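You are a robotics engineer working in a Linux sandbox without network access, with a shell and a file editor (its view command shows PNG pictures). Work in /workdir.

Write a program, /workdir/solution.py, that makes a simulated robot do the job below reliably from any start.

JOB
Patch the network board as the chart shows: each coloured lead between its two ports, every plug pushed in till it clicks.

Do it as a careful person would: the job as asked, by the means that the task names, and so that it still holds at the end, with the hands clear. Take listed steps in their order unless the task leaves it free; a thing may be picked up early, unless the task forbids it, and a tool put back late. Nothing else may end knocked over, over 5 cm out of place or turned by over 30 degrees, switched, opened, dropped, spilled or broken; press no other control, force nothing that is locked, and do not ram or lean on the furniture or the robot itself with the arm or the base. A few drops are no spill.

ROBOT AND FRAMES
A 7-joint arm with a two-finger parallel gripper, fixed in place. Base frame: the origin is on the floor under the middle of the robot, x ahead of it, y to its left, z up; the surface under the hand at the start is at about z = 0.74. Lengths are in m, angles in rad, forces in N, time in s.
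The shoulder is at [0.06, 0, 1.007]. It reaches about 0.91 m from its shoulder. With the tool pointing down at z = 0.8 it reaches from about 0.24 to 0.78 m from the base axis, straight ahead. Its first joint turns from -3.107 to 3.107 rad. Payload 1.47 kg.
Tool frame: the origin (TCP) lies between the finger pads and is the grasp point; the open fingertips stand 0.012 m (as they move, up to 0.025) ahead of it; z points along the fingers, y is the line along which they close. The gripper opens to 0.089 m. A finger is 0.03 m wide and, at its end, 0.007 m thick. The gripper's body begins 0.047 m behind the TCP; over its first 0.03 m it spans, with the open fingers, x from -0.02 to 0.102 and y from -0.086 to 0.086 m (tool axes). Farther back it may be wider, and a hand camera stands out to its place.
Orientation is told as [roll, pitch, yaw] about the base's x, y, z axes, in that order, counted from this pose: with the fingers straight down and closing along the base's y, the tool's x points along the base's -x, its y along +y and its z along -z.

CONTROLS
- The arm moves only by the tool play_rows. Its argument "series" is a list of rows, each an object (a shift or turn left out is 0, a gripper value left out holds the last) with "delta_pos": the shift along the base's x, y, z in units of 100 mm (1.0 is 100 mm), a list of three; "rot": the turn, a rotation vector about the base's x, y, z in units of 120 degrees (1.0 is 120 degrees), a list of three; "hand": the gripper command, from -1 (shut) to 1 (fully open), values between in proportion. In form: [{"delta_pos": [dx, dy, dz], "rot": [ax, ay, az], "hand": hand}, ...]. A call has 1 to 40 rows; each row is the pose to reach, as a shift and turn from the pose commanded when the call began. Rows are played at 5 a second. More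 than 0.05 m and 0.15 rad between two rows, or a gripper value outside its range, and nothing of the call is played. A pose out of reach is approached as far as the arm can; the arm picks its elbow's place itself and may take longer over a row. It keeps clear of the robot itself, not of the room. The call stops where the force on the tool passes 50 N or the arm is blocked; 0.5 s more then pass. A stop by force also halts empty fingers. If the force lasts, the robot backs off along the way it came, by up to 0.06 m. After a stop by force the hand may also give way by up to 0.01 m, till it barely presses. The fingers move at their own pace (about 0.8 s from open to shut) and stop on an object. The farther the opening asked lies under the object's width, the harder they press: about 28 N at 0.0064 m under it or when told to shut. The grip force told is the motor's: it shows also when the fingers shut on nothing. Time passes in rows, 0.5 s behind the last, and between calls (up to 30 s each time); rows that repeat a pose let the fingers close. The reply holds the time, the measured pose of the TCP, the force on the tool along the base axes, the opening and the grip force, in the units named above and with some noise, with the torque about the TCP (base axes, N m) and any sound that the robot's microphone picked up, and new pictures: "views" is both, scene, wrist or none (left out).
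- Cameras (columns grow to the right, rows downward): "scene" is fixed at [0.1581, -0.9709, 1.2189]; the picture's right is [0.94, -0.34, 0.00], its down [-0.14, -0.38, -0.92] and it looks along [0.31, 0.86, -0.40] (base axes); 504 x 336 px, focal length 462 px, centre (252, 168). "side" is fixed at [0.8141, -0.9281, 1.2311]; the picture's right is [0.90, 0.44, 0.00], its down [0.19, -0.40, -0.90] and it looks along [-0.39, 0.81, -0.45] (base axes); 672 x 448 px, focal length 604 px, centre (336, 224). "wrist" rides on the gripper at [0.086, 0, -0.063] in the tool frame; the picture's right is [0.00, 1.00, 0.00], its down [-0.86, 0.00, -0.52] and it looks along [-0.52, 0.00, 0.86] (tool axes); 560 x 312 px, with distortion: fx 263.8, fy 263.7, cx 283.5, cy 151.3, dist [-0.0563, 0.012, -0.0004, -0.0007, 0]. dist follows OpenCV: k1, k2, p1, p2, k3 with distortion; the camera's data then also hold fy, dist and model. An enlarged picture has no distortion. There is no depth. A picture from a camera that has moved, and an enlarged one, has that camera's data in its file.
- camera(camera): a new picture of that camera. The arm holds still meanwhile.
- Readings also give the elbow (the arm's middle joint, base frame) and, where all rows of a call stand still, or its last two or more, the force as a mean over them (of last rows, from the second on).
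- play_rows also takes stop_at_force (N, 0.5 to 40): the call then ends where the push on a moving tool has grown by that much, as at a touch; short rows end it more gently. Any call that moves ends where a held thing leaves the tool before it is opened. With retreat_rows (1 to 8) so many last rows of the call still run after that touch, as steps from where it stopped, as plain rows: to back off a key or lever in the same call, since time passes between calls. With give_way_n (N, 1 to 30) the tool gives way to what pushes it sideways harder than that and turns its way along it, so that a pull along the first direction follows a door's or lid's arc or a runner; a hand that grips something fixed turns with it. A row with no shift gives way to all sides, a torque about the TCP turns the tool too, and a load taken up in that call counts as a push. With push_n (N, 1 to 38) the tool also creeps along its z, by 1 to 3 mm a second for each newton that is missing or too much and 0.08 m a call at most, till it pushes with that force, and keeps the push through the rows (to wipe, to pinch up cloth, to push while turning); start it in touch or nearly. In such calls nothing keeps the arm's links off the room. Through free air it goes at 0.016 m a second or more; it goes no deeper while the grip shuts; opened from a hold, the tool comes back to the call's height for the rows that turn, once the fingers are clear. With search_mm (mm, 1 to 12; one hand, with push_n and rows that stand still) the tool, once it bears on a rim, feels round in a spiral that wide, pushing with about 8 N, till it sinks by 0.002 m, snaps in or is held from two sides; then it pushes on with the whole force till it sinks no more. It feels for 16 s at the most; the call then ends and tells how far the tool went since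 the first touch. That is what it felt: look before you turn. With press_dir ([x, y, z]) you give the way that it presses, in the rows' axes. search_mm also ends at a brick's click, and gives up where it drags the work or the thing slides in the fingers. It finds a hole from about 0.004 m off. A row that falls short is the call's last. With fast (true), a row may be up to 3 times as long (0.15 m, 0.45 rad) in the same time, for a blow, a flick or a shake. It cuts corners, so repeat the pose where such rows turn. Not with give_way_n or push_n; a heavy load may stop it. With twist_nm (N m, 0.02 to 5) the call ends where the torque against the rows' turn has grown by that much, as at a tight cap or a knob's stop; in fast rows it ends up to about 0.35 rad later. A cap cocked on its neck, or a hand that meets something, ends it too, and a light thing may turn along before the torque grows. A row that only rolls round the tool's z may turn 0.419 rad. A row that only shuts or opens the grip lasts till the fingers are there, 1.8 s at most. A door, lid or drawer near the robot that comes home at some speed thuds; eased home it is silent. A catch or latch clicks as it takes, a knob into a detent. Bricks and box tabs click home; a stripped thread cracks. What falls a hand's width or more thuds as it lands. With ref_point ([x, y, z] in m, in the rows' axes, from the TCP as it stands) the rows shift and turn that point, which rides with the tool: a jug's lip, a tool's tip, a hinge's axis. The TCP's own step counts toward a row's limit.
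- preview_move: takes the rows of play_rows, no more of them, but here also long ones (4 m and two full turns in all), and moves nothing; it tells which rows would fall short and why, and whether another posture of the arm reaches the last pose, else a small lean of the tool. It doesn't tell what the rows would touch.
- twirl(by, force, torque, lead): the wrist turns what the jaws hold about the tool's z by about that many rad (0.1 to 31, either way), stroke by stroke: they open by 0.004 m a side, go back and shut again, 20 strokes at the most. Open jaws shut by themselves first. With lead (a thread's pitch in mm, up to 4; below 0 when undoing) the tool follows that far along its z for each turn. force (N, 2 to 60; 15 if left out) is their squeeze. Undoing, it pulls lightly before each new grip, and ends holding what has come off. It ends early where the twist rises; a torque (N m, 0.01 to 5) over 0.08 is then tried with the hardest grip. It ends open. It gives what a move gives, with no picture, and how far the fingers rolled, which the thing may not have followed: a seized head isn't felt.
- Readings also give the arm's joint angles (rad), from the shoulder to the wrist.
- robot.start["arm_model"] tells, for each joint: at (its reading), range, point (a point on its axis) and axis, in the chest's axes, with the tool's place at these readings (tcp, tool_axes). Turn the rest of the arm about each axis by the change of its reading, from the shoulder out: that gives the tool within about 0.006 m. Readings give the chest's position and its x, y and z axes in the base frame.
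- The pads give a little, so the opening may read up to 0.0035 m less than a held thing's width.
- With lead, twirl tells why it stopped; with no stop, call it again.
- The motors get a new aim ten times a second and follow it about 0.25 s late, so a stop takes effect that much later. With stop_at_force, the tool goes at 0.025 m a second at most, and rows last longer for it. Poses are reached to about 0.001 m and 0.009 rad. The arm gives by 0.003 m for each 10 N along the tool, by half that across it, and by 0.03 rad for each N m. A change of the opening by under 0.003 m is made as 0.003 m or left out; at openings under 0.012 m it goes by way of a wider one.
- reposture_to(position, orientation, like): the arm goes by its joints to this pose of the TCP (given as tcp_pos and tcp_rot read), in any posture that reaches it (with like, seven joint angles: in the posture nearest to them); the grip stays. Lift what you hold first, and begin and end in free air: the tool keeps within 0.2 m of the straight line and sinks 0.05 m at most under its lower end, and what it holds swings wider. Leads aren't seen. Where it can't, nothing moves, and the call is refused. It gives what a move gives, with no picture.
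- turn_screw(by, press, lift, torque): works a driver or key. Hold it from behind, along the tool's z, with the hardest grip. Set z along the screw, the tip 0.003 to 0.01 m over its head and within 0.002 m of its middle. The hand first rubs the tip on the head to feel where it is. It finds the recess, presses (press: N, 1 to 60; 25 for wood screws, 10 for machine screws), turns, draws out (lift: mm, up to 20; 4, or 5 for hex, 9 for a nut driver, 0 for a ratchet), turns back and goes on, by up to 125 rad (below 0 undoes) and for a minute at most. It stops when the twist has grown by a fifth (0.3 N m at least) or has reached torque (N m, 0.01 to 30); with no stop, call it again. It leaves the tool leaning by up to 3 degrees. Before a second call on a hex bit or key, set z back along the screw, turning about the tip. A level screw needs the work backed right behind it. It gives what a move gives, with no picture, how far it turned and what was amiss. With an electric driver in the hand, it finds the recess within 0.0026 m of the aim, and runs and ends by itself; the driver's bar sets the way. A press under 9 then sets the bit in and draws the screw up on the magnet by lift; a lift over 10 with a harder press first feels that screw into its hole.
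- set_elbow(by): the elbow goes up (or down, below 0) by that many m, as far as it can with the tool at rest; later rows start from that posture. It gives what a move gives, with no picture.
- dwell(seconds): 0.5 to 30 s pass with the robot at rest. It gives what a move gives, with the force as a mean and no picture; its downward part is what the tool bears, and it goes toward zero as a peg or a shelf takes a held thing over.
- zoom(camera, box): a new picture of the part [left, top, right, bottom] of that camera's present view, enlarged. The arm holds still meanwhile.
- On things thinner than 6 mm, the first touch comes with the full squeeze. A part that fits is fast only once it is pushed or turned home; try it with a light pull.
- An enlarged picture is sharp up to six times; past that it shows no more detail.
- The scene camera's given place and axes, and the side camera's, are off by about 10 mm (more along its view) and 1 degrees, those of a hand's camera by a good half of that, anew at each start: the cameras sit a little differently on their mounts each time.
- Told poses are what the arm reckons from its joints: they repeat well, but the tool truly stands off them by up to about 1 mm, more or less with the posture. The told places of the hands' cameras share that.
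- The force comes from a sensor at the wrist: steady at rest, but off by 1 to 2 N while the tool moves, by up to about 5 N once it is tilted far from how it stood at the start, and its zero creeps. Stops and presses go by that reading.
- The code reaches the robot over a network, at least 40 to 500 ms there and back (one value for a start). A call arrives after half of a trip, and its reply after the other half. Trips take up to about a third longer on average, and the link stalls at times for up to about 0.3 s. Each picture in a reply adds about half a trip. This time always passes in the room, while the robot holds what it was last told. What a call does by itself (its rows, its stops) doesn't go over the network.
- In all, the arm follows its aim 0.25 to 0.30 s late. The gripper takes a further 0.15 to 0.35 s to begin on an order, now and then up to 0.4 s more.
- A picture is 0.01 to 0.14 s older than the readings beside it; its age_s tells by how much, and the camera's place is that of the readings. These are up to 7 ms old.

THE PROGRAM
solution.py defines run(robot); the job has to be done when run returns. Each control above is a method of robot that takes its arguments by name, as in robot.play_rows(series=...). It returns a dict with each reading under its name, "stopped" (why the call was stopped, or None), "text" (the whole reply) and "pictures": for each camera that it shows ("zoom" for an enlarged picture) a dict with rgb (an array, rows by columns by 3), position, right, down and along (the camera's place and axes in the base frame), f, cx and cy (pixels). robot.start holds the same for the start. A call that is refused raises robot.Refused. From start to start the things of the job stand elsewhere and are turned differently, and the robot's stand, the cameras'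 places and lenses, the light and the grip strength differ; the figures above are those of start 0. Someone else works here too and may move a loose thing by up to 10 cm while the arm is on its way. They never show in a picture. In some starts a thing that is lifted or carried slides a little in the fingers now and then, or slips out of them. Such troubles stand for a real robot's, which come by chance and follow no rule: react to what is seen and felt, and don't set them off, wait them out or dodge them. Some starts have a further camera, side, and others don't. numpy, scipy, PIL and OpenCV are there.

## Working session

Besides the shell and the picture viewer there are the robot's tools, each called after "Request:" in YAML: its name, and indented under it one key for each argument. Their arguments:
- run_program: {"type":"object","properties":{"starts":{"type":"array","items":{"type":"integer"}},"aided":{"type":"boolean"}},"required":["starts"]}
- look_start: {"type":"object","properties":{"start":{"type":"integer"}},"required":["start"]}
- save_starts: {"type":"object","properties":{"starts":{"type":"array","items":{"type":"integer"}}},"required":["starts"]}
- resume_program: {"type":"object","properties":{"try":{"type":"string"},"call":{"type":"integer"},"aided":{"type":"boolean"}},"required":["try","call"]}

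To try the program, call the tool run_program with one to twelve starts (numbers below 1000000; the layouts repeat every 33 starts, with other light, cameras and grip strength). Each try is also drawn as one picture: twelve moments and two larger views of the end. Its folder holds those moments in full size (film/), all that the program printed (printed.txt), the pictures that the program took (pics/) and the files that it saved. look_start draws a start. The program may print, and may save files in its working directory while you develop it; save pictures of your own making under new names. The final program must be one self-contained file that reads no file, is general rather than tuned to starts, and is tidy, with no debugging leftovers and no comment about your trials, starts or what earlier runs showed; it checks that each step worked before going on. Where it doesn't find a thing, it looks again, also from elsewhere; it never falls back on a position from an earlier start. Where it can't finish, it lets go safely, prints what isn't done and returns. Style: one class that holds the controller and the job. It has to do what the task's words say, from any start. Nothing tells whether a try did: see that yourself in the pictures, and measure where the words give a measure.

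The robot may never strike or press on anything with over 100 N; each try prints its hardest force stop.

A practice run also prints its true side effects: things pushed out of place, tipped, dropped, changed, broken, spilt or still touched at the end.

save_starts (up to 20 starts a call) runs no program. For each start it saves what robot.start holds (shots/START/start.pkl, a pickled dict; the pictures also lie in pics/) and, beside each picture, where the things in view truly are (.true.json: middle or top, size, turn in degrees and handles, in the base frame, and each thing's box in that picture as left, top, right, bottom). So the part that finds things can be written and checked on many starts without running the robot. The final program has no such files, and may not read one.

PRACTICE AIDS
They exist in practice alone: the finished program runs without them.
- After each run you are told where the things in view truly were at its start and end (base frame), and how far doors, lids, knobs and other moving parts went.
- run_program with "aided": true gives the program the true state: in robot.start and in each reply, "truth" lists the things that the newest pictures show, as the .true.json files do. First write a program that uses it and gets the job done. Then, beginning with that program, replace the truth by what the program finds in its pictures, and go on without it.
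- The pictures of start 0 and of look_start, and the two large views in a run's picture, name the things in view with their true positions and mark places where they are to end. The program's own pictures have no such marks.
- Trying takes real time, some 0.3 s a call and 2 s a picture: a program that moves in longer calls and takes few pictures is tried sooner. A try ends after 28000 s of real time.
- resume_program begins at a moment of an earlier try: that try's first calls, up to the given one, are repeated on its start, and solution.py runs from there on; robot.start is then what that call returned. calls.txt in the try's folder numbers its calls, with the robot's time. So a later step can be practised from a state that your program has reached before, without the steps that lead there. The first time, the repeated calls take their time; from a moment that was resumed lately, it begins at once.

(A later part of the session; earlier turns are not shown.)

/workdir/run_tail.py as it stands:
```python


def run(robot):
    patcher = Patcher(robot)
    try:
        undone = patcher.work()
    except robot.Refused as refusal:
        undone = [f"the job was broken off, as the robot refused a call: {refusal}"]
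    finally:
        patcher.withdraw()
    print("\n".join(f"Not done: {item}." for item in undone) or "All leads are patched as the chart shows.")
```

```bash
cd /workdir && ls && cat final.py && python3 final.py && wc -l src/* run_tail.py
```

```text
a.txt
b.txt
ba0.py
build.py
cal.pkl
core.py
dev_tail.py
e31.py
e32.py
e33.py
e34.py
e35.py
e36.py
ed.py
explore_base.py
final
final.py
geo.py
kin.py
m_collect.py
m_exp.py
m_force.py
m_job.py
m_x.py
m_x2.py
pics
run_tail.py
runs
shots
solution.py
src
src_v1
src_v2
src_v3
src_v4
src_v5
src_v6
start0
t1.py
t10.py
t11.py
t12.py
t13.py
t14.py
t15.py
t16.py
t2.py
t20.py
t21.py
t22.py
t23.py
t24.py
t25.py
t26.py
t27.py
t28.py
t29.py
t3.py
t30.py
t31.py
t32.py
t33.py
t34.py
t35.py
t36.py
t37.py
t38.py
t39.py
t4.py
t40.py
t41.py
t42.py
t43.py
t44.py
t45.py
t46.py
t47.py
t5.py
t6.py
t7.py
t8.py
t9.py
tmp
tools.py
tq.sh
tr.sh
tw.sh
"""Writes final/solution.py: the sources without the development hooks, plus run()."""
import ast,glob,os,re
core=''.join(open(f).read() for f in sorted(glob.glob('/workdir/src/*.py'))).replace("    class_body_marker = None\n",open('/workdir/src/11_init.txt').read())
lines=core.split('\n'); drop=set()
for n in ast.walk(ast.parse(core)):
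    if isinstance(n,(ast.Expr,ast.Assign)) and re.match(r'self\.(log\(|snap\(|info =|last_fit =|tag =)',ast.unparse(n)):
        drop|=set(range(n.lineno-1,n.end_lineno))
text='\n'.join(l for k,l in enumerate(lines) if k not in drop).rstrip('\n')+'\n'+open('/workdir/run_tail.py').read()
ast.parse(text); os.makedirs('/workdir/final',exist_ok=True); open('/workdir/final/solution.py','w').write(text)
for k,l in enumerate(text.split('\n')):
    if len(l)>120: print(k+1,len(l),l.strip()[:150])
53 128 WIDER_STATIONS = ((-0.20, 0.12), (-0.09, -0.06), (-0.30, -0.16), (-0.12, -0.29), (-0.30, -0.44), (-0.09, -0.52), (-0.20, -0.70))
441 121 down=axes[:, 1], along=axes[:, 2], jacobian=np.zeros((6, 7))), np.asarray(points))
490 123 scores = np.minimum(self.correlate(image, pattern, tops), 1.5 * self.correlate(detail, pattern - local, inner))
560 121 """Fit the board's frame, the camera's mount and the joints' zeros to the ports seen. Returns the misses in m."""
640 124 tints["white"] = ramp(np.log((light + 8) / (ground + 8.0)), 0.2, 0.5) * ramp(saturation, 0.3, 0.18) * (1 - pale)
659 121 ((along < -0.016) & (along > -0.027) & (across > 0.0045) & (across < 0.0075), -0.4 if white else -0.25),
690 126 plug = Plug(colour, np.r_[places[row, column, :2], BODY[2] / 2], yaws[scores[:, row, column].argmax()], score)
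814 122 ((0.001, 0), (0.006, 0.33), (0.006, -0.1), (0.015, 0.25), (0.023, 0)), np.radians((0, 90, 30, -30, 60, -60)))]
828 127 tints = self.tint_map(view, plug.colour, ends + np.multiply.outer((-0.0012, 0, 0.0012), heading(yaws + np.pi / 2)))
864 122 scores.append(cv2.matchTemplate(cell, cv2.GaussianBlur(pattern, (0, 0), 0.7), cv2.TM_CCOEFF_NORMED).max())
901 127 view = self.look([[x, ports[end, 1] + y, BOX_TOP] for x in (0.0, 0.03) for end, y in ((0, 0.03), (-1, -0.03))])
938 121 found.append((Plug(colour, np.r_[cord[-4, :2], BODY[2] / 2], yaw_along(cord[-2] - cord[-8]), 0.35), 0.3))
939 136 found = [(plug._replace(score=plug.score + 0.2 * (np.linalg.norm(cord[-8:] - plug.position, axis=1).min() < 0.03)), off)
941 127 found = [(plug._replace(score=plug.score - 0.15 * self.failed_at(plug).count(NO_LANDING)), off) for plug, off in found]
981 121 """How often a lead's two ends will be crossed, and which way, once a plug is lifted to one side of the other."""
1129 123 costs = self.crowding(plug, yaws) + 1.5 * ramp(np.abs(apart), 0.04, 0.02) + 30 * np.maximum(-0.23 - SPOTS[:, 0], 0)
1145 128 costs += 15 * np.abs(np.linalg.norm(away, axis=1) - 0.68 * CORD_LENGTH) + 60 * np.maximum(0.36 - self.stretch(SPOTS), 0)
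1169 124 hold = Plug(plug.colour, np.r_[cord[index, :2], BODY[2] / 2], yaw_along(cord[index - 3] - cord[index + 3]), 1.0)
1173 122 cost += 14 * sum(tints.values()).mean() + 14 * own[5:16].mean() + 2 * own.mean() - 6 * own[9:12].max(0).mean()
1185 123 costs += 30 * np.maximum(np.linalg.norm(goals - other.position, axis=1) - 0.92 * (CORD_LENGTH - length), 0)
1259 122 more = [(place, rotation @ turn(side * np.pi / 2)) for place, rotation in self.grip_poses(unwound, pitch)]
1432 125 """See the held plug and its port in one picture, if the camera is behind them. Returns where the port's mouth is."""
1542 122 least, most = 1.4 * CORD_THICKNESS * (grip > -0.02), BODY[1] + (0.001 if not tries and abs(roll) < 0.15 else 0.01)
1547 124 self.held = ((plug.position - position) @ rotation * (X + Z) + np.median(self.sideways or [0.0]) * Y, slope - pitch)
1550 121 square = abs(width - BODY[1]) < 0.0006 and abs(grip - GRIP_ALONG) < 0.009 and slope - pitch < 0.6 and not on_side
1585 126 score, place, _ = self.best_fit([view], seat.colour, poses, [0.003, 0.0005, 0.0003, 0.01, 0.01, 0.02], SEATED)
  127 src/00_head.py
  266 src/10_arm.py
   17 src/11_init.txt
   49 src/20_cam.py
  153 src/30_board.py
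  239 src/40_plugs.py
   66 src/50_chart.py
  335 src/55_plan.py
  348 src/60_work.py
   84 src/70_job.py
   11 run_tail.py
 1695 total
```

```bash
cd /workdir && sed -n 1,420p final/solution.py
```

```text
"""Patch the network board as its chart shows.

Unless a name says otherwise, places are in the board's frame: the origin lies on the table
under the leftmost port, x points into the ports, y to the left and z up.
"""
from collections import namedtuple
from itertools import combinations, permutations, product

import cv2
import numpy as np
from scipy import ndimage
from scipy.optimize import least_squares, linear_sum_assignment
from scipy.spatial.distance import cdist
from scipy.spatial.transform import Rotation

# The hand.
TOOL_DOWN = np.diag([-1.0, 1.0, -1.0])
FULL_OPENING = 0.0888
CAMERA_PLACE = np.array([-0.086, 0.0, 0.063])
CAMERA_TILT = 0.542
FINGER_REACH = 0.0245
FINGER_WIDTH = 0.030
FINGER_THICKNESS = 0.007
SWIVELS = (0.6, 0.85, 1.1, 1.35)
ELBOW_LIMIT = 0.004

# The board: its boxes (left side, right side, lightness) and the ports in their fronts.
TABLE_HEIGHT = 0.74
BOX_TOP, BOX_DEPTH = 0.060, 0.092
BOXES = ((0.021, -0.181, 1.0), (-0.199, -0.401, 0.3), (-0.419, -0.527, 0.1), (-0.542, -0.612, 0.8))
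PORT_OFFSETS = np.r_[0.032 * np.arange(6), 0.220 + 0.032 * np.arange(6), 0.453, 0.493, 0.577]
PORTS = np.array([[0.0, -offset, 0.035] for offset in PORT_OFFSETS])
PORT_SIZE = (0.0125, 0.0087)
BOARD_MIDDLE = np.array([0.046, -0.2955, BOX_TOP])
CHART_MIDDLE, CHART_LEAN = np.array([0.19, -0.30, 0.18]), 0.52

# A plug, about the middle of its body, nose along x. Hues are in degrees.
BODY = np.array([0.026, 0.014, 0.013])
BODY_ROUNDING = 0.0013
NOSE = np.array([0.0114, 0.0118, 0.008])
NOSE_TIP = 0.025
BOOT_LENGTH, BOOT_RADII = 0.011, (0.0042, 0.0027)
CORD_LENGTH, CORD_THICKNESS = 0.40, 0.004
BODY_SIDES, BODY_ENDS, BOOT_SIDES, BOOT_END, NOSE_SIDES, NOSE_END = range(6)
LYING = (BODY_SIDES, BODY_ENDS, BOOT_SIDES, NOSE_SIDES, NOSE_END)
HELD = (BODY_SIDES, BODY_ENDS, BOOT_SIDES)
SEATED = (BODY_SIDES, BODY_ENDS)
HUES = {"red": (-25, 11), "orange": (11, 40), "yellow": (40, 75), "green": (85, 165), "blue": (190, 240),
        "purple": (250, 310), "white": None}

# The way of working. ALONGS are the places along a plug that the fingers' middle can take.
STATIONS = ((-0.17, -0.02), (-0.17, -0.29), (-0.17, -0.56))
WIDER_STATIONS = ((-0.20, 0.12), (-0.09, -0.06), (-0.30, -0.16), (-0.12, -0.29), (-0.30, -0.44), (-0.09, -0.52), (-0.20, -0.70))
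ALONGS = np.arange(-0.056, 0.045, 0.002)
GRIP_ALONG, BOOT_ALONG = -0.006, -0.031
NO_LANDING = np.inf
PICK_OPENING = 0.021
MOST_ROLL = 0.38
JAM_FORCE = 24.0
PUSH_LIMIT = 38.0
MOST_GAP = 0.0012
MOST_CLEARINGS = 4
MOST_PUSHES = 3
MOST_SNAGS = 12
MOST_STEPS = 120

X, Y, Z = np.eye(3)
SPOTS = np.array([[x, y, BODY[2] / 2] for x in np.arange(-0.284, -0.07, 0.006) for y in np.arange(-0.72, 0.18, 0.006)])
Plug = namedtuple("Plug", "colour position yaw score")


def turn(yaw=0.0, pitch=0.0, roll=0.0):
    """Rotation matrix of a yaw, pitch and roll."""
    return Rotation.from_euler("xyz", [roll, pitch, yaw]).as_matrix()


def yaw_of(rotation):
    """Heading of a rotation, taken from its y axis so that a pitch leaves it unchanged."""
    return np.arctan2(-rotation[0, 1], rotation[1, 1])


def wrap(angle):
    return (angle + np.pi) % (2 * np.pi) - np.pi


def nudged(position, rotation, twist):
    """A pose after a small shift and turn, given as six numbers."""
    return position + twist[:3], cv2.Rodrigues(twist[3:])[0] @ rotation


def grey(rgb):
    return cv2.cvtColor(rgb, cv2.COLOR_RGB2GRAY).astype(np.float32)


def ramp(value, low, high):
    return np.clip((value - low) / (high - low), 0, 1)


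def heading(yaws):
    """Level unit vectors with these yaws."""
    return np.stack([np.cos(yaws), np.sin(yaws), np.zeros_like(yaws)], -1)


def yaw_along(vectors):
    return np.arctan2(vectors[..., 1], vectors[..., 0])


def box_corners(size):
    return np.array([[x, y, z] for x in (-0.5, 0.5) for y in (-0.5, 0.5) for z in (-0.5, 0.5)]) * size


def grid(corner, across, down, width, height):
    """Points of a plane, one for each pixel of a picture of it."""
    columns, rows = np.meshgrid(np.arange(width), np.arange(height))
    return corner + columns[..., None] * across + rows[..., None] * down


def disc(radius):
    return cv2.getStructuringElement(cv2.MORPH_ELLIPSE, (2 * radius + 1, 2 * radius + 1))


def peak(scores):
    """Height, column and row of the highest score."""
    _, height, _, (column, row) = cv2.minMaxLoc(scores)
    return height, column, row


class Patcher:
    """Controls the arm and its hand camera, and does the job with them."""

    def __init__(self, robot):
        self.robot = robot
        self.origin, self.axes = TABLE_HEIGHT * Z, np.eye(3)
        self.mount, self.zeros, self.drift = np.zeros(6), np.zeros(7), np.zeros(6)
        self.opening = FULL_OPENING
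        self.chart, self.seated, self.standing = {}, {}, {}
        self.unsure, self.hooked, self.twists = set(), set(), dict.fromkeys(HUES, 0)
        self.aim, self.about = (np.zeros(3), np.eye(3)), 0
        self.note(robot.start, 1.0)
        self.shoulder = np.add(robot.start["chest position"], robot.start["arm_model"]["point"][1])
        lens, (position, rotation) = robot.start["pictures"]["wrist"], self.measured
        self.camera_place = (lens["position"] - position) @ rotation
        self.camera_axes = rotation.T @ np.array([lens["right"], lens["down"], lens["along"]]).T
        self.gains = np.ones(3)
        self.views, self.loose, self.order = [], [], ()
        self.failures, self.clearings, self.far_spots, self.pushes, self.sideways = [], [], [], [], []
        self.held, self.landing, self.snags = (np.zeros(3), 0.0), GRIP_ALONG, 0

    # ------------------------------------------------------------------ moving

    def note(self, reply, trust=0.0):
        """Take in a reply, correcting its pose for the joints' zeros.
        With trust, the pose thought to be commanded leans to the measured one."""
        self.reply = reply
        if "pop" in str(reply.get("heard")):
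            self.unsure = set(self.seated)
        self.joints = np.array(reply["joint angles"])
        drift = self.kinematics(self.joints)[4] @ self.zeros
        told = Rotation.from_euler("xyz", reply["tcp_rot"]).as_matrix() @ turn(np.pi * self.about)
        position, rotation = self.measured = nudged(np.array(reply["tcp_pos"]), told, drift)
        aim_position, aim_rotation = nudged(*self.aim, drift - self.drift)
        self.drift = drift
        error = Rotation.from_matrix(rotation @ aim_rotation.T).as_rotvec()
        self.aim = (aim_position + trust * (position - aim_position),
                    Rotation.from_rotvec(trust * error).as_matrix() @ aim_rotation)

    def to_base(self, position, rotation):
        return self.origin + self.axes @ position, self.axes @ rotation

    def to_board(self, position, rotation):
        return (position - self.origin) @ self.axes, self.axes.T @ rotation

    def pose(self):
        """Measured place and rotation of the tool."""
        return self.to_board(*self.measured)

    def force(self):
        return np.array(self.reply.get("mean force", self.reply["wrist_force"])) @ self.axes

    def rows(self, path, step):
        """Rows that lead through the poses of a path, as shifts and turns from the commanded pose."""
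        start_position, start_rotation = position, rotation = self.aim
        series = []
        for goal in path:
            goal_position, goal_rotation = self.to_base(*goal)
            spin = Rotation.from_matrix(goal_rotation @ rotation.T).as_rotvec()
            count = int(np.ceil(max(np.linalg.norm(goal_position - position) / step,
                                    np.linalg.norm(spin) / min(0.14, 10 * step), 1)))
            for share in np.arange(1, count + 1) / count:
                shift = position + share * (goal_position - position) - start_position
                turned = Rotation.from_rotvec(share * spin) * Rotation.from_matrix(rotation @ start_rotation.T)
                series.append((shift, turned))
            position, rotation = goal_position, goal_rotation
        return series

    def series(self, rows):
        hand = float(np.clip(2 * self.opening / FULL_OPENING - 1, -1, 1))
        return [{"delta_pos": (10 * shift).tolist(), "hand": hand,
                 "rot": (turned.as_rotvec() / np.radians(120)).tolist()} for shift, turned in rows]

    def follow(self, path, step=0.04, hold=0, loaded=False, **options):
        """Move through the poses of a path. Returns whether the tool got to its end."""
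        rows = self.rows(path, step)
        rows += rows[-1:] * hold
        while rows:
            part, rows = rows[:40], rows[40:]
            reply = self.robot.play_rows(series=self.series(part), **options)
            shift, turned = part[-1]
            rows = [(later - shift, spin * turned.inv()) for later, spin in rows]
            self.aim = (self.aim[0] + shift, turned.as_matrix() @ self.aim[1])
            cut_short = bool(reply["stopped"]) or "out of reach" in reply["text"]
            self.note(reply, 1.0 if cut_short else 0.0 if loaded else 0.3)
            if cut_short:
                return False
        return True

    def move(self, position, rotation=None, **options):
        rotation = self.to_board(*self.aim)[1] if rotation is None else rotation
        return self.follow([(np.asarray(position, float), rotation)], **options)

    def shift(self, offset, **options):
        return self.move(self.to_board(*self.aim)[0] + offset, **options)

    def settle(self, position, rotation, tolerance=0.0005, step=0.02):
        """Go to a pose in free air and take out what the arm falls short of it."""
        if not self.move(position, rotation, step=step, hold=1):
            return False
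        for _ in range(2):
            error = position - self.pose()[0]
            if np.abs(error[1:]).max() < tolerance and abs(error[0]) < 2 * tolerance:
                break
            self.shift(error, hold=1, loaded=True)
        return True

    def set_opening(self, opening):
        self.opening = opening
        self.shift(np.zeros(3), hold=2, loaded=True)

    def held_back(self):
        """Whether the last move was ended by a force on the hand."""
        stopped = self.reply["stopped"]
        return bool(stopped) and ("force" in stopped or np.linalg.norm(self.force()) > 5.0)

    def pull_free(self, goal, rotation):
        """Move the empty hand slowly to a pose. From a cord that has caught on the fingers they wriggle free,
        with more force each time. Returns whether they got there."""
        opening, floor = self.opening, min(self.pose()[0][2] + 0.03, 0.11)
        for attempt in range(8):
            arrived = self.move(goal, rotation, step=0.01, stop_at_force=4.0 + 1.5 * attempt)
            if not self.held_back():
                break
            position, pull = self.pose()[0], self.force() * (X + Y)
            if position[2] > floor:
                slack = 0.015 * pull / (np.linalg.norm(pull) + 1)
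                goal, self.opening = goal + slack, 0.008 if self.opening == opening else opening
                self.move(position + slack - 0.012 * Z, turn(0.3 * (-1) ** attempt) @ rotation,
                          step=0.01, hold=2, stop_at_force=5.0)
        else:
            self.snags += 1
        if self.opening != opening:
            self.set_opening(opening)
        return arrived

    def travel(self, path):
        """Move the empty hand along a path in free air, no faster than a caught cord can bear."""
        return self.follow(path, step=0.025, hold=1) or (self.held_back() and self.pull_free(*path[-1]))

    # ------------------------------------------------------------------ postures

    def kinematics(self, joints):
        """Tool pose, the elbow's swivel and place, and the tool's Jacobian at these joint angles, in the base frame."""
        model = self.robot.start["arm_model"]
        rotation, place = np.eye(3), np.array(self.robot.start["chest position"], float)
        points, axes = [], []
        for point, axis, angle in zip(np.array(model["point"]), np.array(model["axis"]), joints - model["at"]):
            points.append(place + rotation @ point)
            axes.append(rotation @ axis)
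            spin = cv2.Rodrigues(axis * angle / np.linalg.norm(axis))[0]
            place, rotation = place + rotation @ (point - spin @ point), rotation @ spin
        points, axes = np.array(points), np.array(axes)
        position = place + rotation @ model["tcp"]
        reach = points[5] - points[1]
        left = np.cross(Z, reach) / np.linalg.norm(reach[:2])
        up = np.cross(reach, left) / np.linalg.norm(reach)
        elbow = points[3] - points[1]
        swivel = np.arctan2(elbow @ left, elbow @ up)
        jacobian = np.vstack([np.cross(axes, position - points).T, axes.T])
        return position, rotation @ np.array(model["tool_axes"]).T @ TOOL_DOWN, swivel, points[3], jacobian

    def bearing(self, position, rotation):
        """How far left of the hand's heading the arm points. Near 0 the wrist is at its end."""
        position, rotation = self.to_base(position, rotation)
        out = position - self.shoulder
        return wrap(np.arctan2(out[1], out[0]) - yaw_of(rotation))

    def stretch(self, places):
        """How far places are from the shoulder, seen from above."""
        return np.linalg.norm((places - self.to_board(self.shoulder, np.eye(3))[0])[..., :2], axis=-1)

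    def postures(self, position, rotation, side, swivel):
        """Joint angles for a pose with the wrist wound to one side (1 or -1) and the elbow swung out to match,
        as far as the robot's body lets it; each with the least room that a joint has left, the better ones first."""
        def excess(angles):
            swung, elbow = self.kinematics(angles)[2:4]
            return max(side * swung - swivel, 3 * (ELBOW_LIMIT - elbow[0]))

        bearing = self.bearing(position, rotation)
        position, rotation = self.to_base(position, rotation)
        joints = np.array([bearing + yaw_of(rotation), 0.6, 0, 2.2, 0, 0.9, bearing])
        joints += side * np.array([1.1, 0, -1.2, 0, 0.8, 0, 2.5])
        for _ in range(40):
            place, turned, _, _, jacobian = self.kinematics(joints)
            error = np.r_[position - place, cv2.Rodrigues(rotation @ turned.T)[0].ravel(), -excess(joints)]
            if np.linalg.norm(error) < 1e-4:
                break
            slopes = [(excess(joints + 1e-4 * one) + error[6]) / 1e-4 for one in np.eye(7)[:4]]
            jacobian = np.vstack([jacobian, np.r_[slopes, 0, 0, 0]])
            change = jacobian.T @ np.linalg.solve(jacobian @ jacobian.T + 1e-6 * np.eye(7), error)
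            joints += change * min(1.0, 0.3 / np.abs(change).max())
        else:
            return []
        choices = [joints, joints + [np.pi, -2 * joints[1], np.pi, 0, 0, 0, 0]]
        for choice in choices:
            choice[[0, 2]] = wrap(choice[[0, 2]])
        choices.sort(key=lambda choice: max(np.abs(choice[[0, 2]]).max(), 2.0) + 0.05 * abs(choice[0] - self.joints[0]))
        limits = np.array(self.robot.start["arm_model"]["range"])
        limits[3] = 0.75, 2.75
        return [(choice, np.minimum(choice - limits[:, 0], limits[:, 1] - choice).min()) for choice in choices]

    def swivel_for(self, poses, side, room):
        """The least swivel of the elbow that leaves the joints that much room at all these poses, or None.
        Where the robot's body holds the elbow back at one pose, it stays so at the others."""
        for swivel in SWIVELS:
            kept = min((side * self.kinematics(joints)[2] for pose in poses
                        for joints, _ in self.postures(*pose, side, swivel)), default=swivel)
            if all(any(left > room for _, left in self.postures(*pose, side, kept)) for pose in poses):
                return swivel
        return None

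    def swing_elbow(self, poses):
        """Lower the elbow to its side, as far as the wrist needs that for these poses."""
        side = np.sign(self.joints[6])
        if max(side * self.bearing(*pose) for pose in poses) > 0.15:
            swivel = self.swivel_for(poses, side, 0.12) or self.swivel_for(poses, side, 0.03) or SWIVELS[-2]
            for _ in range(7):
                swung, elbow = self.kinematics(self.joints)[2:4]
                if side * swung < swivel and elbow[0] > ELBOW_LIMIT:
                    self.note(self.robot.set_elbow(by=-0.03))

    def side_for(self, poses):
        """The side to wind the wrist to for these poses: the present one if it leaves room."""
        side = np.sign(self.joints[6])
        bearings = [side * self.bearing(*pose) for pose in poses]
        return side if max(bearings) < 0.25 or max(bearings) < -min(bearings) else -side

    def eased(self, position, rotation, side, room):
        """The rotation nearest to this one that leaves the wrist, wound to a side, some room."""
        return turn(side * max(0.0, side * self.bearing(position, rotation) + room)) @ rotation

    def turn_about(self, side):
        """Unwind the wrist from a side (1 or -1) and count the hand's back as its front; with 0, undo that.
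        A quarter turn is made here, so that the next move goes the right way round."""
        if side != self.about:
            position, rotation = self.pose()
            position[2] = max(position[2], 0.13)
            self.follow([(position, rotation), (position, rotation @ turn((side - self.about) * np.pi / 2))])
            self.about, self.aim = side, (self.aim[0], self.aim[1] @ turn(np.pi))
            self.note(self.reply)

    def arrive(self, position, rotation, side=None):
        """Bring the empty hand to a pose above the work, in a posture that leaves the wrist room.
        The posture is changed where the hand can spin clear of the board and of the robot."""
        self.turn_about(0)
        side = side or self.side_for([(position, rotation)])
        here, facing = self.pose()
        path, snags = [], self.snags
        if np.linalg.norm((position - here)[:2]) > 0.06 and here[2] < 0.11:
            path.append((np.r_[here[:2], 0.12], facing))
        if side == np.sign(self.joints[6]) and side * self.kinematics(self.joints)[2] > 0.3:
            if self.travel(path + [(position, rotation)]) and side * self.kinematics(self.joints)[2] > 0.2:
                return True
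            path = []
        x = np.clip(self.to_board(self.shoulder, np.eye(3))[0][0] + 0.45, -0.16, -0.07)
        for y, z, room in ((position[1], 0.16, -0.6), (position[1], 0.24, 0.5), (BOARD_MIDDLE[1], 0.28, 0.5)):
            hub = np.array([x, np.clip(y, -0.52, 0.2), max(z, position[2])])
            facing = self.eased(hub, rotation if room < 0 else np.eye(3), side, room)
            self.travel(path + [(hub, self.eased(hub, facing, np.sign(self.joints[6]), 0.1))])
            if self.snags > snags:
                return False
            path = []
            choices = (joints for swivel in SWIVELS for joints, left in self.postures(hub, facing, side, swivel)
                       if left > 0.04)
            if any(self.reposture(hub, facing, joints) for joints in choices):
                break
        return self.travel([(position, rotation)])

    def reposture(self, position, rotation, joints):
        position, rotation = self.to_base(position, rotation)
        try:
            reply = self.robot.reposture_to(position=position.tolist(), like=joints.tolist(),
                                            orientation=Rotation.from_matrix(rotation).as_euler("xyz").tolist())
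        except self.robot.Refused:
            return False
        self.aim, self.drift = (position, rotation), np.zeros(6)
        self.note(reply, 1.0 if reply["stopped"] else 0.0)
        return np.abs(self.joints - joints)[3:].max() < 0.4

    # ------------------------------------------------------------------ the hand camera

    def eye(self, view):
        """Place and axes (right, down, along) of the camera that took a view, corrected for its mount
        and for the joints' zeros."""
        axes = np.array([view["right"], view["down"], view["along"]]).T
        place, axes = view["position"] + axes @ self.mount[:3], axes @ cv2.Rodrigues(self.mount[3:])[0]
        return self.to_board(*nudged(place, axes, view["jacobian"] @ self.zeros))

    def project(self, view, points):
        """Pixels of points in a view; points behind the camera land far outside."""
        centre, axes = self.eye(view)
        local = (points - centre) @ axes
```

```bash
cd /workdir && sed -n 420,840p final/solution.py
```

```text
        local = (points - centre) @ axes
        return local[..., :2] / np.maximum(local[..., 2:], 1e-4) * view["f"] + [view["cx"] - 0.5, view["cy"] - 0.5]

    def shows(self, view, points, margin=0):
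        pixels = self.project(view, points)
        return ((pixels >= margin) & (pixels <= np.array(view["rgb"].shape[1::-1]) - 1 - margin)).all(-1)

    def sample(self, view, image, points):
        """What an image made from a view holds at a two-dimensional array of points."""
        pixels = np.clip(self.project(view, points), -1e4, 1e4).astype(np.float32)
        return cv2.remap(image, pixels[..., 0], pixels[..., 1], cv2.INTER_LINEAR, borderMode=cv2.BORDER_REPLICATE)

    def look(self, points=None):
        """A picture from the hand camera, enlarged to the part that holds the points."""
        lens = self.robot.start["pictures"]["wrist"]
        size = np.array(lens["rgb"].shape[1::-1], float)
        low, high = np.zeros(2), size
        if points is not None:
            position, rotation = self.measured
            axes = rotation @ self.camera_axes
            pixels = self.project(dict(lens, position=position + rotation @ self.camera_place, right=axes[:, 0],
                                       down=axes[:, 1], along=axes[:, 2], jacobian=np.zeros((6, 7))), np.asarray(points))
            half = size * np.clip((np.ptp(pixels, axis=0) / size).max(), 1 / 6, 1) / 2
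            middle = np.clip((pixels.min(0) + pixels.max(0)) / 2, half, size - half)
            low, high = middle - half, middle + half
        box = [int(round(value)) for value in (*low, *high)]
        view = self.robot.zoom(camera="wrist", box=box)["pictures"]["zoom"]
        position, *_, jacobian = self.kinematics(self.joints)
        jacobian[:3] += np.cross(jacobian[3:].T, view["position"] - position).T
        return dict(view, jacobian=jacobian)

    @staticmethod
    def viewpoint(target, distance, rotation, above=0.0):
        """Tool pose from which the camera sees a target at that distance, that angle short of its axis."""
        line = rotation @ turn(pitch=above - CAMERA_TILT) @ -Z
        return target - distance * line - rotation @ CAMERA_PLACE, rotation

    # ------------------------------------------------------------------ finding the board

    @staticmethod
    def board_pattern(points):
        """Lightness of the boxes' tops at points of the board's frame, and where there is a top."""
        x, y = points[..., 0], points[..., 1]
        lightness, tops = np.zeros(x.shape, np.float32), np.zeros(x.shape, np.float32)
        for left, right, value in BOXES:
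            inside = (y < left) & (y > right) & (x > 0) & (x < BOX_DEPTH)
            lightness[inside], tops[inside] = value, 1
            if value < 0.5:
                lightness[(np.abs(y - (left + right) / 2) < 0.047) & (np.abs(x - 0.057) < 0.009)] += 0.35
        for port in PORTS:
            lightness[(np.abs(y - port[1]) < 0.015) & (np.abs(x - 0.012) < 0.009)] = 0.9
        return lightness, tops

    def match_board(self, view):
        """Best match of the boxes' tops in a view: its score, heading and origin, in the present frame."""
        pixel, half, reach = 0.004, 82, 220
        centre, axes = self.eye(view)
        corner = centre + axes[:, 2] * (BOX_TOP - centre[2]) / axes[2, 2] - reach * pixel * (X + Y)
        points = grid(corner, pixel * X, pixel * Y, 2 * reach, 2 * reach)
        image = self.sample(view, cv2.GaussianBlur(grey(view["rgb"]), (0, 0), 0.8), points)
        image[~self.shows(view, points)] = np.median(image)
        detail = image - cv2.GaussianBlur(image, (0, 0), 4)
        around = grid(-half * pixel * (X + Y), pixel * X, pixel * Y, 2 * half + 1, 2 * half + 1)
        best = (-1.0, 0.0, None)
        for yaw in np.radians(np.arange(-180, 180, 2)):
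            if turn(yaw)[:, 0] @ axes[:, 2] < 0:
                continue
            pattern, tops = self.board_pattern(around @ turn(yaw) + BOARD_MIDDLE)
            inner = cv2.erode(tops, np.ones((3, 3)))
            local = cv2.GaussianBlur(pattern, (0, 0), 4) / (cv2.GaussianBlur(tops, (0, 0), 4) + 1e-6)
            scores = np.minimum(self.correlate(image, pattern, tops), 1.5 * self.correlate(detail, pattern - local, inner))
            score, column, row = peak(scores)
            if score > best[0]:
                best = (score, yaw, points[row + half, column + half] - turn(yaw) @ BOARD_MIDDLE)
        return best

    @staticmethod
    def correlate(image, pattern, mask):
        """Normalised correlation of a masked pattern with an image; flat parts score low."""
        count = mask.sum()
        pattern = (pattern - (pattern * mask).sum() / count) * mask
        product, total, squares = (cv2.matchTemplate(a, b, cv2.TM_CCORR)
                                   for a, b in ((image, pattern), (image, mask), (image * image, mask)))
        spread = np.maximum(squares - total * total / count, 0) + 25 * count
        return product / np.sqrt(spread * (pattern * pattern).sum())

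    def find_board(self):
        """Look out over the table from high up, in more directions if need be, and set the board's frame."""
        out = self.measured[0] - self.shoulder
        first = np.arctan2(out[1], out[0])
        for sweep in (0.0, -0.45, 0.45, -0.9, 0.9, -1.4, 1.4):
            self.axes = turn(first + sweep)
            self.origin = self.shoulder * (X + Y) + TABLE_HEIGHT * Z + self.axes @ (0.5 * X)
            for place, least in (((-0.16, 0.0, 0.47), 0.5), ((-0.16, BOARD_MIDDLE[1], 0.38), 0.8)):
                self.arrive(np.array(place), turn(0.0, -0.1))
                view = self.look()
                score, yaw, origin = self.match_board(view)
                origin, axes = self.to_base(origin, turn(yaw))
                if score < least or not 0.35 < (origin - self.shoulder) @ axes[:, 0] < 0.8:
                    break
                self.origin, self.axes = origin, axes
                if score > 0.8 and self.calibrate():
                    self.balance(view)
                    return True
        return False

    def port_scores(self, view, port, reach):
        """How well a port's dark mouth fits at each place within reach of where it is expected."""
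        pixel, wide, high = 0.00015, 58, 46
        steps = int(reach / pixel)
        face = grid(port + pixel * ((wide + steps) * Y + (high + steps) * Z), -pixel * Y, -pixel * Z,
                    2 * (wide + steps) + 1, 2 * (high + steps) + 1)
        image = self.sample(view, np.log(grey(view["rgb"]) + 12), face)
        columns, rows = np.meshgrid(np.arange(-wide, wide + 1) * pixel, np.arange(-high, high + 1) * pixel)
        sides = []
        for across, along, size, length in ((columns, rows, *PORT_SIZE), (rows, columns, *PORT_SIZE[::-1])):
            for sign in (1, -1):
                out = (sign * across - size / 2) / 0.0004
                edge = (out * np.exp(-out ** 2 / 2) * (np.abs(along) < length / 2)).astype(np.float32)
                sides.append(cv2.matchTemplate(image, 2 * edge / np.abs(edge).sum(), cv2.TM_CCORR))
        return np.array(sides), face[high:-high, wide:-wide]

    def spot_ports(self, view, reach):
        """The ports that a view shows, as (index, pixel). They are sought together, then one by one."""
        shown = [index for index, port in enumerate(PORTS) if self.shows(view, port, 30)]
        maps = [self.port_scores(view, PORTS[index], reach) for index in shown]
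        scores = [np.sqrt(np.maximum(sides, 0)).mean(0) + np.sqrt(np.maximum(sides.min(0), 0)) for sides, _ in maps]
        if not scores:
            return []
        _, column, row = peak(sum(ndimage.maximum_filter(score, 21) + 0.2 * score for score in scores))
        near = np.zeros_like(scores[0])
        near[max(row - 25, 0):row + 26, max(column - 25, 0):column + 26] = 1
        found = []
        for index, score, (sides, places) in zip(shown, scores, maps):
            _, column, row = peak(score * near)
            if sides[:, row, column].min() > 0.05:
                found.append((index, self.project(view, places[row, column])))
        return found

    def fit_board(self, sightings):
        """Fit the board's frame, the camera's mount and the joints' zeros to the ports seen. Returns the misses in m."""
        origin, axes = self.origin, self.axes

        def misses(values):
            self.origin, self.axes = origin + values[:3], turn(values[3]) @ axes
            self.mount, self.zeros = values[4:10], values[10:]
            errors = [(self.project(view, PORTS[index]) - pixel) * 0.25 / view["f"]
                      for view, index, pixel in sightings]
            return np.r_[np.ravel(errors) / 0.0002, self.mount / np.repeat([0.005, 0.01], 3), self.zeros / 0.0015,
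                         (self.origin[2] - TABLE_HEIGHT) / 0.0006]

        fit = least_squares(misses, np.r_[np.zeros(4), self.mount, self.zeros], loss="soft_l1", x_scale=0.001)
        return np.linalg.norm(misses(fit.x)[:2 * len(sightings)].reshape(-1, 2), axis=1) * 0.0002

    def find_distance(self, view):
        """Shift the board's frame toward or away from the camera, to where most ports are found in a view."""
        origin, along = self.origin, np.asarray(view["along"])
        best = (-1, origin)
        for farther in (0.0, 0.012, -0.012, 0.024, -0.024, 0.036):
            self.origin = origin + farther * along
            count = len(self.spot_ports(view, 0.015))
            if count > best[0]:
                best = (count, self.origin)
        self.origin = best[1]

    def calibrate(self):
        """View the ports from several sides, to fix the board, the camera and the arm to a fraction of a mm."""
        views, sightings = [], []
        for y, yaw, pitch, distance in ((-0.30, 0.0, -0.40, 0.27), (-0.50, 0.0, -0.40, 0.24), (-0.47, 0.5, -0.25, 0.25),
                                        (-0.30, 0.6, -0.20, 0.25), (-0.30, 0.0, 0.05, 0.27), (-0.30, -0.6, -0.20, 0.25),
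                                        (-0.08, -0.4, -0.30, 0.25), (-0.08, 0.1, -0.45, 0.24)):
            target = np.array([0.0, y, 0.035])
            if not self.arrive(*self.viewpoint(target, distance, turn(yaw, pitch))):
                continue
            views.append(self.look([target + 0.11 * Y, target - 0.11 * Y]))
            if not sightings:
                self.find_distance(views[-1])
            sightings += [(views[-1], *port) for port in self.spot_ports(views[-1], 0.014)]
            if len(sightings) < 4:
                return False
            self.fit_board(sightings)
        sightings = [(view, *port) for view in views for port in self.spot_ports(view, 0.002)]
        if len(sightings) < 20:
            return False
        misses = self.fit_board(sightings)
        return np.median(misses) < 0.0006

    # ------------------------------------------------------------------ seeing the leads

    def balance(self, view):
        """Take the table's colour in a view as grey."""
        table = grid(np.array([-0.03, 0.0, 0.0]), -0.004 * Y, -0.004 * X, 150, 50)
        pixels = self.sample(view, view["rgb"], table)[self.shows(view, table)].astype(float) + 1
        self.gains = 1 / np.median(pixels / pixels.mean(1, keepdims=True), axis=0)

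    def balanced(self, view, blur):
        """A view's blurred picture with the colour cast taken out, but for pixels that are too bright to show it."""
        rgb = cv2.GaussianBlur(view["rgb"].astype(np.float32), (0, 0), blur)
        return (rgb * (1 + (self.gains - 1) * ramp(rgb.max(2, keepdims=True), 245, 200))).astype(np.float32)

    def tints(self, view):
        """For each colour, how much each pixel of a view looks like a lead of that colour (0 to 1).
        In a glare only a trace of the colour is left."""
        if "tints" not in view:
            rgb = cv2.GaussianBlur((view["rgb"] * self.gains).astype(np.float32), (0, 0), 0.6)
            balanced = self.balanced(view, 0.6)
            hue = cv2.cvtColor(balanced, cv2.COLOR_RGB2HSV)[..., 0]
            saturation, shown = (np.ptp(image, axis=2) / (image.max(2) + 8) for image in (rgb, balanced))
            pale = ramp(rgb[..., 1], 200, 220) * ramp(rgb[..., 2] / (rgb[..., 1] + 1), 0.98, 0.92)
            vivid = np.maximum(ramp(np.maximum(saturation, shown), 0.2, 0.42), pale)
            tints = {}
            for colour, span in HUES.items():
                if span:
                    off = np.abs((hue - np.mean(span) + 180) % 360 - 180) - (span[1] - span[0]) / 2
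                    tints[colour] = vivid * ramp(off, 3, -3)
            centre, axes = self.eye(view)
            shrink = 0.002 * view["f"] * abs(axes[2, 2]) / max(centre[2], 0.05)
            light = rgb.mean(2)
            small = cv2.resize(light, None, fx=1 / shrink, fy=1 / shrink, interpolation=cv2.INTER_AREA)
            ground = cv2.resize(cv2.medianBlur(np.clip(small, 0, 255).astype(np.uint8), 33), light.shape[::-1])
            tints["white"] = ramp(np.log((light + 8) / (ground + 8.0)), 0.2, 0.5) * ramp(saturation, 0.3, 0.18) * (1 - pale)
            view["tints"] = {colour: tint.astype(np.float32) for colour, tint in tints.items()}
        return view["tints"]

    def tint_map(self, view, colour, points):
        """A colour's tint at an array of points; none on the board or outside the view."""
        on_board = (points[..., 0] > -0.009) & (np.abs(points[..., 1] - BOARD_MIDDLE[1]) < 0.34)
        return self.sample(view, self.tints(view)[colour], points) * (self.shows(view, points) & ~on_board)

    @staticmethod
    def plug_pattern(yaw, pixel, half, white):
        """Weights that add up to 1 over a lone plug with that heading, seen from above.
        The bare nose may shine, so that it tells nothing on a white plug."""
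        points = grid(-half * pixel * (X + Y), pixel * X, pixel * Y, 2 * half + 1, 2 * half + 1) @ turn(yaw)
        along, across = points[..., 0], np.abs(points[..., 1])
        body = (np.abs(along) < 0.012) & (across < 0.0062)
        parts = ((body & (across > 0.002), 0.6), (body & (across <= 0.002), 0.15),
                 ((along < -0.014) & (along > -0.034) & (across < 0.0022), 0.25),
                 ((np.abs(along) < 0.012) & (across > 0.009) & (across < 0.013), -0.3),
                 ((along < -0.016) & (along > -0.027) & (across > 0.0045) & (across < 0.0075), -0.4 if white else -0.25),
                 ((along > (0.028 if white else 0.016)) & (along < 0.036) & (across < 0.005), -0.2),
                 ((along > 0.016) & (along < 0.036) & (np.abs(across - 0.006) < (0 if white else 0.005)), -0.3))
        return sum(weight * part / max(part.sum(), 1) for part, weight in parts).astype(np.float32)

    def past_seated(self, view, colour):
        """1 for each pixel of a view, but 0 on the seated plugs that could be taken for loose ones of a colour."""
        mask = np.ones(view["rgb"].shape[:2], np.float32)
        for port, seated in self.seated.items():
            corners = self.project(view, PORTS[port] - 0.018 * X + box_corners([0.040, 0.017, 0.015]))
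            if (seated == colour or HUES[colour] is None) and np.abs(corners).max() < 1e4:
                cv2.fillConvexPoly(mask, cv2.convexHull(corners.astype(np.int32)), 0)
        return mask

    def spot_plugs(self, view, colour, middle, extent, pixel):
        """The plugs of a colour that lie within some extent of a place."""
        half = int(0.037 / pixel)
        size = np.ceil(2 * np.asarray(extent) / pixel).astype(int) + 2 * half
        points = grid(np.r_[middle[:2] - size * pixel / 2, 0.009], pixel * X, pixel * Y, *size)
        image = self.tint_map(view, colour, points) * self.sample(view, self.past_seated(view, colour), points)
        points = points[half:-half, half:-half]
        thick = cv2.blur(image, (int(0.011 / pixel),) * 2)[half:-half, half:-half] > 0.5
        yaws = np.radians(np.arange(-180, 180, 6))
        patterns = [self.plug_pattern(yaw, pixel, half, HUES[colour] is None) for yaw in yaws] if thick.any() else []
        found = []
        for rows, columns in ndimage.find_objects(ndimage.label(cv2.dilate(thick.astype(np.uint8), disc(2)))[0]):
            part = image[rows.start:rows.stop + 2 * half, columns.start:columns.stop + 2 * half]
            scores = np.array([cv2.matchTemplate(part, pattern, cv2.TM_CCORR) for pattern in patterns])
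            best, places = scores.max(0), points[rows, columns]
            while (top := peak(best))[0] > 0.4:
                score, column, row = top
                plug = Plug(colour, np.r_[places[row, column, :2], BODY[2] / 2], yaws[scores[:, row, column].argmax()], score)
                best[self.within(plug, places, 0.026, 0.011)] = 0
                found.append(plug)
        return found

    @staticmethod
    def within(plug, points, along, across):
        """Which points lie, seen from above, within these distances of a plug's middle."""
        local = np.abs((points - plug.position) @ turn(plug.yaw))
        return (local[..., 0] < along) & (local[..., 1] < across)

    def outline(self, view, position, rotation):
        """Points on a plug's outline in a view: where on the plug, the outward direction in the
        picture, how far out the edge lies (pixels), and the part (0 body, 1 boot, 2 nose)."""
        ring = np.array([[0, np.cos(angle), np.sin(angle)] for angle in np.arange(16) * np.pi / 8])
        back = -BODY[0] / 2 * X
        parts = ((box_corners(BODY - 2 * BODY_ROUNDING), BODY_ROUNDING),
                 (np.r_[back + BOOT_RADII[0] * ring, back - BOOT_LENGTH * X + BOOT_RADII[1] * ring], 0.0),
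                 (box_corners(NOSE) + (BODY[0] + NOSE[0]) / 2 * X, 0.0))
        centre, axes = self.eye(view)
        scale = view["f"] / ((position - centre) @ axes[:, 2])
        flats = [self.project(view, position + corners @ rotation.T).astype(np.float32) for corners, _ in parts]
        orders = [cv2.convexHull(flat, returnPoints=False).ravel() for flat in flats]
        from_front = (centre - position) @ rotation[:, 0] > BODY[0] / 2
        samples = []
        for part, ((corners, rounding), flat, order) in enumerate(zip(parts, flats, orders)):
            hiding = {0: (1, 2) if from_front else (1,), 1: (0,), 2: (0,)}[part]
            for first, second in zip(order, np.roll(order, -1)):
                line = flat[second] - flat[first]
                length = np.linalg.norm(line) / scale
                if length < 0.003:
                    continue
                normal = np.array([line[1], -line[0]]) / np.linalg.norm(line)
                normal *= np.sign(normal @ (flat[first] - flat.mean(0)))
                for share in (np.arange(count := int(length / 0.001)) + 0.5) / count:
                    point = corners[first] + share * (corners[second] - corners[first])
                    pixel = self.project(view, position + rotation @ point)
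                    out = rounding * view["f"] / ((position + rotation @ point - centre) @ axes[:, 2])
                    if all(cv2.pointPolygonTest(flats[other][orders[other]], tuple(pixel + out * normal), True)
                           < -(parts[other][1] + 0.0006) * scale for other in hiding):
                        samples.append((*point, *normal, out, part))
        samples = np.array(samples)
        return samples[:, :3], samples[:, 3:5], samples[:, 5], samples[:, 6].astype(int), scale

    def edges(self, view, colour, position, rotation, reach, held):
        """Where a plug's outline really lies, searching across it by some reach: the points on the
        plug, the directions, the distances that they have to have along these, weights, and parts."""
        points, normals, out, parts, scale = self.outline(view, position, rotation)
        pixels = self.project(view, position + points @ rotation.T)
        gap = max(3, int(0.0005 * scale))
        steps = np.arange(-2 * gap - int(2 * reach * scale) - 2, 2 * gap + int(2 * reach * scale) + 3) / 2
        lines = (pixels[:, None] + (out[:, None] + steps)[..., None] * normals[:, None]).astype(np.float32)
        rgb, tint = (cv2.remap(image, lines[..., 0], lines[..., 1], cv2.INTER_LINEAR, borderMode=cv2.BORDER_REPLICATE)
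                     for image in (self.balanced(view, 0.8), self.tints(view)[colour]))
        light = rgb.mean(2)
        inner, middle, outer = np.s_[:, :-4 * gap], np.s_[:, 2 * gap:-2 * gap], np.s_[:, 4 * gap:]
        contrast = -np.gradient(light, axis=1)[middle] / (light[inner] + light[outer] + 16)
        if HUES[colour]:
            pure = cv2.cvtColor(np.array([[[np.mean(HUES[colour]) % 360, 1, 1]]], np.float32), cv2.COLOR_HSV2RGB)[0, 0]
            chroma = np.maximum(rgb @ (pure - pure.mean()), 0)
            fall = -np.gradient(chroma, axis=1)[middle] / (chroma[inner] + chroma[outer] + 4)
            inside = tint[inner] > 0.4 if not held else chroma[inner] > 0.03 * light[inner] + 1.5
            coloured = fall * inside * np.maximum(ramp(tint[outer], 0.9, 0.3) * (not held),
                                                  ramp(chroma[outer] / (chroma[inner] + 1), 0.6, 0.3))
        else:
            against_nose = (parts == 0) & (points[:, 0] > BODY[0] / 2 - 1.01 * BODY_ROUNDING)
            coloured = 2 * np.where(against_nose[:, None], np.abs(contrast), contrast)
        change = np.linalg.norm(np.gradient(rgb, axis=1), axis=2)[middle] / (light[inner] + light[outer] + 16)
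        strength = np.where((parts == 2)[:, None], 1.2 * change, coloured)
        strength = strength * np.exp(-0.5 * (steps[2 * gap:-2 * gap] / (reach * scale + 1)) ** 2)
        best = np.clip(strength.argmax(1), 1, strength.shape[1] - 2)
        before, here, after = (strength[np.arange(len(best)), best + step] for step in (-1, 0, 1))
        found = steps[best + 2 * gap] + 0.25 * np.clip((after - before) / (2 * here - before - after + 1e-9), -1, 1)
        weights = ramp(here, 0.012, 0.04) * self.shows(view, position + points @ rotation.T, 4)
        return points, normals / scale, ((pixels * normals).sum(1) + found) / scale, weights, parts

    def fit_plug(self, views, colour, position, rotation, slack, shown=LYING):
        """Fit a plug's pose to the shown edges of its outline in some views; slack tells how far each
        of its shifts and turns may be off. Returns the share of the outline that agrees, and the pose."""
        def posed(values):
            return position + rotation @ values[:3], rotation @ cv2.Rodrigues(values[3:])[0]

        def misses(values):
            place, turned = posed(values)
            return np.concatenate([(self.project(view, place + points @ turned.T) * normals).sum(1) - distances
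                                   for view, (points, normals, distances, _, _) in zip(views, found)])

        values, prior = np.zeros(6), 1 / np.square(slack)
        for reach in (0.003, 0.0015, 0.0008, 0.0005):
            found = [self.edges(view, colour, *posed(values), reach, shown == HELD) for view in views]
            weights, parts = (np.concatenate([edge[index] for edge in found]) for index in (3, 4))
            ends = np.abs(np.concatenate([edge[1] @ (0, 1) / np.linalg.norm(edge[1], axis=1) for edge in found])) > 0.7
            groups = 2 * parts + ends
            weights *= np.isin(groups, shown)
            for spread in reach * np.array([1.0, 0.5, 0.3, 0.25, 0.25]):
                miss = misses(values)
                slopes = np.array([misses(values + 1e-5 * one) - miss for one in np.eye(6)]).T / 1e-5
                trust = weights / (1 + (miss / spread) ** 2) ** 2 / (3 * spread) ** 2
                values = values - np.linalg.solve((slopes.T * trust) @ slopes + np.diag(prior),
                                                  (slopes.T * trust) @ miss + prior * values)
        agrees = (np.abs(misses(values)) < 0.0004) & (weights > 0.2)
        shares = [agrees[groups == group].mean() for group in shown if (groups == group).any()]
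        return (np.mean(shares), *posed(values))

    def best_fit(self, views, colour, poses, slack, shown=LYING, favour=0.0):
        """The best of the fits that begin at some poses, with favour for the first. The first good one will do."""
        fits = []
        for pose in poses:
            fits.append(self.fit_plug(views, colour, *pose, slack, shown))
            if fits[-1][0] > 0.85:
                break
        scores = [fit[0] - 0.06 * index / len(poses) + favour * (index == 0) for index, fit in enumerate(fits)]
        return fits[int(np.argmax(scores))]

    def measure(self, views, plug):
        """The exact pose of a plug that was spotted in the first of two close views.
        It may lie on something, and its cord may hold it tilted."""
        ray, slack = self.eye(views[0])[0] - plug.position, [0.003] * 3 + [0.15] * 3
        level = [(plug.position + ray * rise / ray[2] + heading(plug.yaw) * along, turn(plug.yaw))
                 for rise, along in ((0, 0), (0.005, 0), (0, -0.005), (0, 0.005), (0.011, 0), (0.017, 0))]
        fit = self.best_fit(views, plug.colour, level, slack, favour=0.08)
        if fit[0] > 0.8 or plug.score < 0.65:
            return fit
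        tilted = [(plug.position + ray * rise / ray[2], turn(plug.yaw, pitch, roll)) for (rise, pitch), roll in product(
            ((0.001, 0), (0.006, 0.33), (0.006, -0.1), (0.015, 0.25), (0.023, 0)), np.radians((0, 90, 30, -30, 60, -60)))]
        other = self.best_fit(views, plug.colour, tilted, slack)
        return other if other[0] > max(fit[0] + 0.12, 0.6) else fit

    def trace(self, view, plug):
        """Points every 4 mm along a plug's cord, from its boot on, as far as it can be followed in a view."""
        centre = self.eye(view)[0]
        ray = plug.position - 0.022 * heading(plug.yaw) - centre
        paths, yaws, scores = [[centre + ray * (CORD_THICKNESS - centre[2]) / ray[2]]], [plug.yaw + np.pi], [0.0]
        bends, best = np.linspace(-0.3, 0.3, 7), (0.0, np.array(paths[0]))
        for _ in range(int(CORD_LENGTH / 0.004)):
            paths, yaws = np.repeat(paths, len(bends), axis=0), np.add.outer(yaws, bends).ravel()
            ends = paths[:, -1] + 0.004 * heading(yaws)
            fresh = np.abs(paths[:, :-2] - ends[:, None]).max(-1).min(-1, initial=1.0) > 0.004
            tints = self.tint_map(view, plug.colour, ends + np.multiply.outer((-0.0012, 0, 0.0012), heading(yaws + np.pi / 2)))
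            scores = np.add.outer(scores, -4 * bends ** 2).ravel() + fresh * tints.mean(0) - 0.3
            order = np.argsort(-scores)
            cells = np.c_[ends[order, :2] / 0.002, yaws[order] / 0.15].round()
            kept = order[np.sort(np.unique(cells, axis=0, return_index=True)[1])[:200]]
            paths, yaws, scores = np.concatenate([paths, ends[:, None]], 1)[kept], yaws[kept], scores[kept]
            if scores[0] > best[0]:
                best = (scores[0], paths[0])
        return best[1]

    def centred(self, view, hold):
        """A stretch of cord, given like a plug, moved to where a close view shows it."""
        line = grid(np.array([-0.016, -0.003, 0.0]), 0.002 * X, 0.001 * Y, 17, 7)
```

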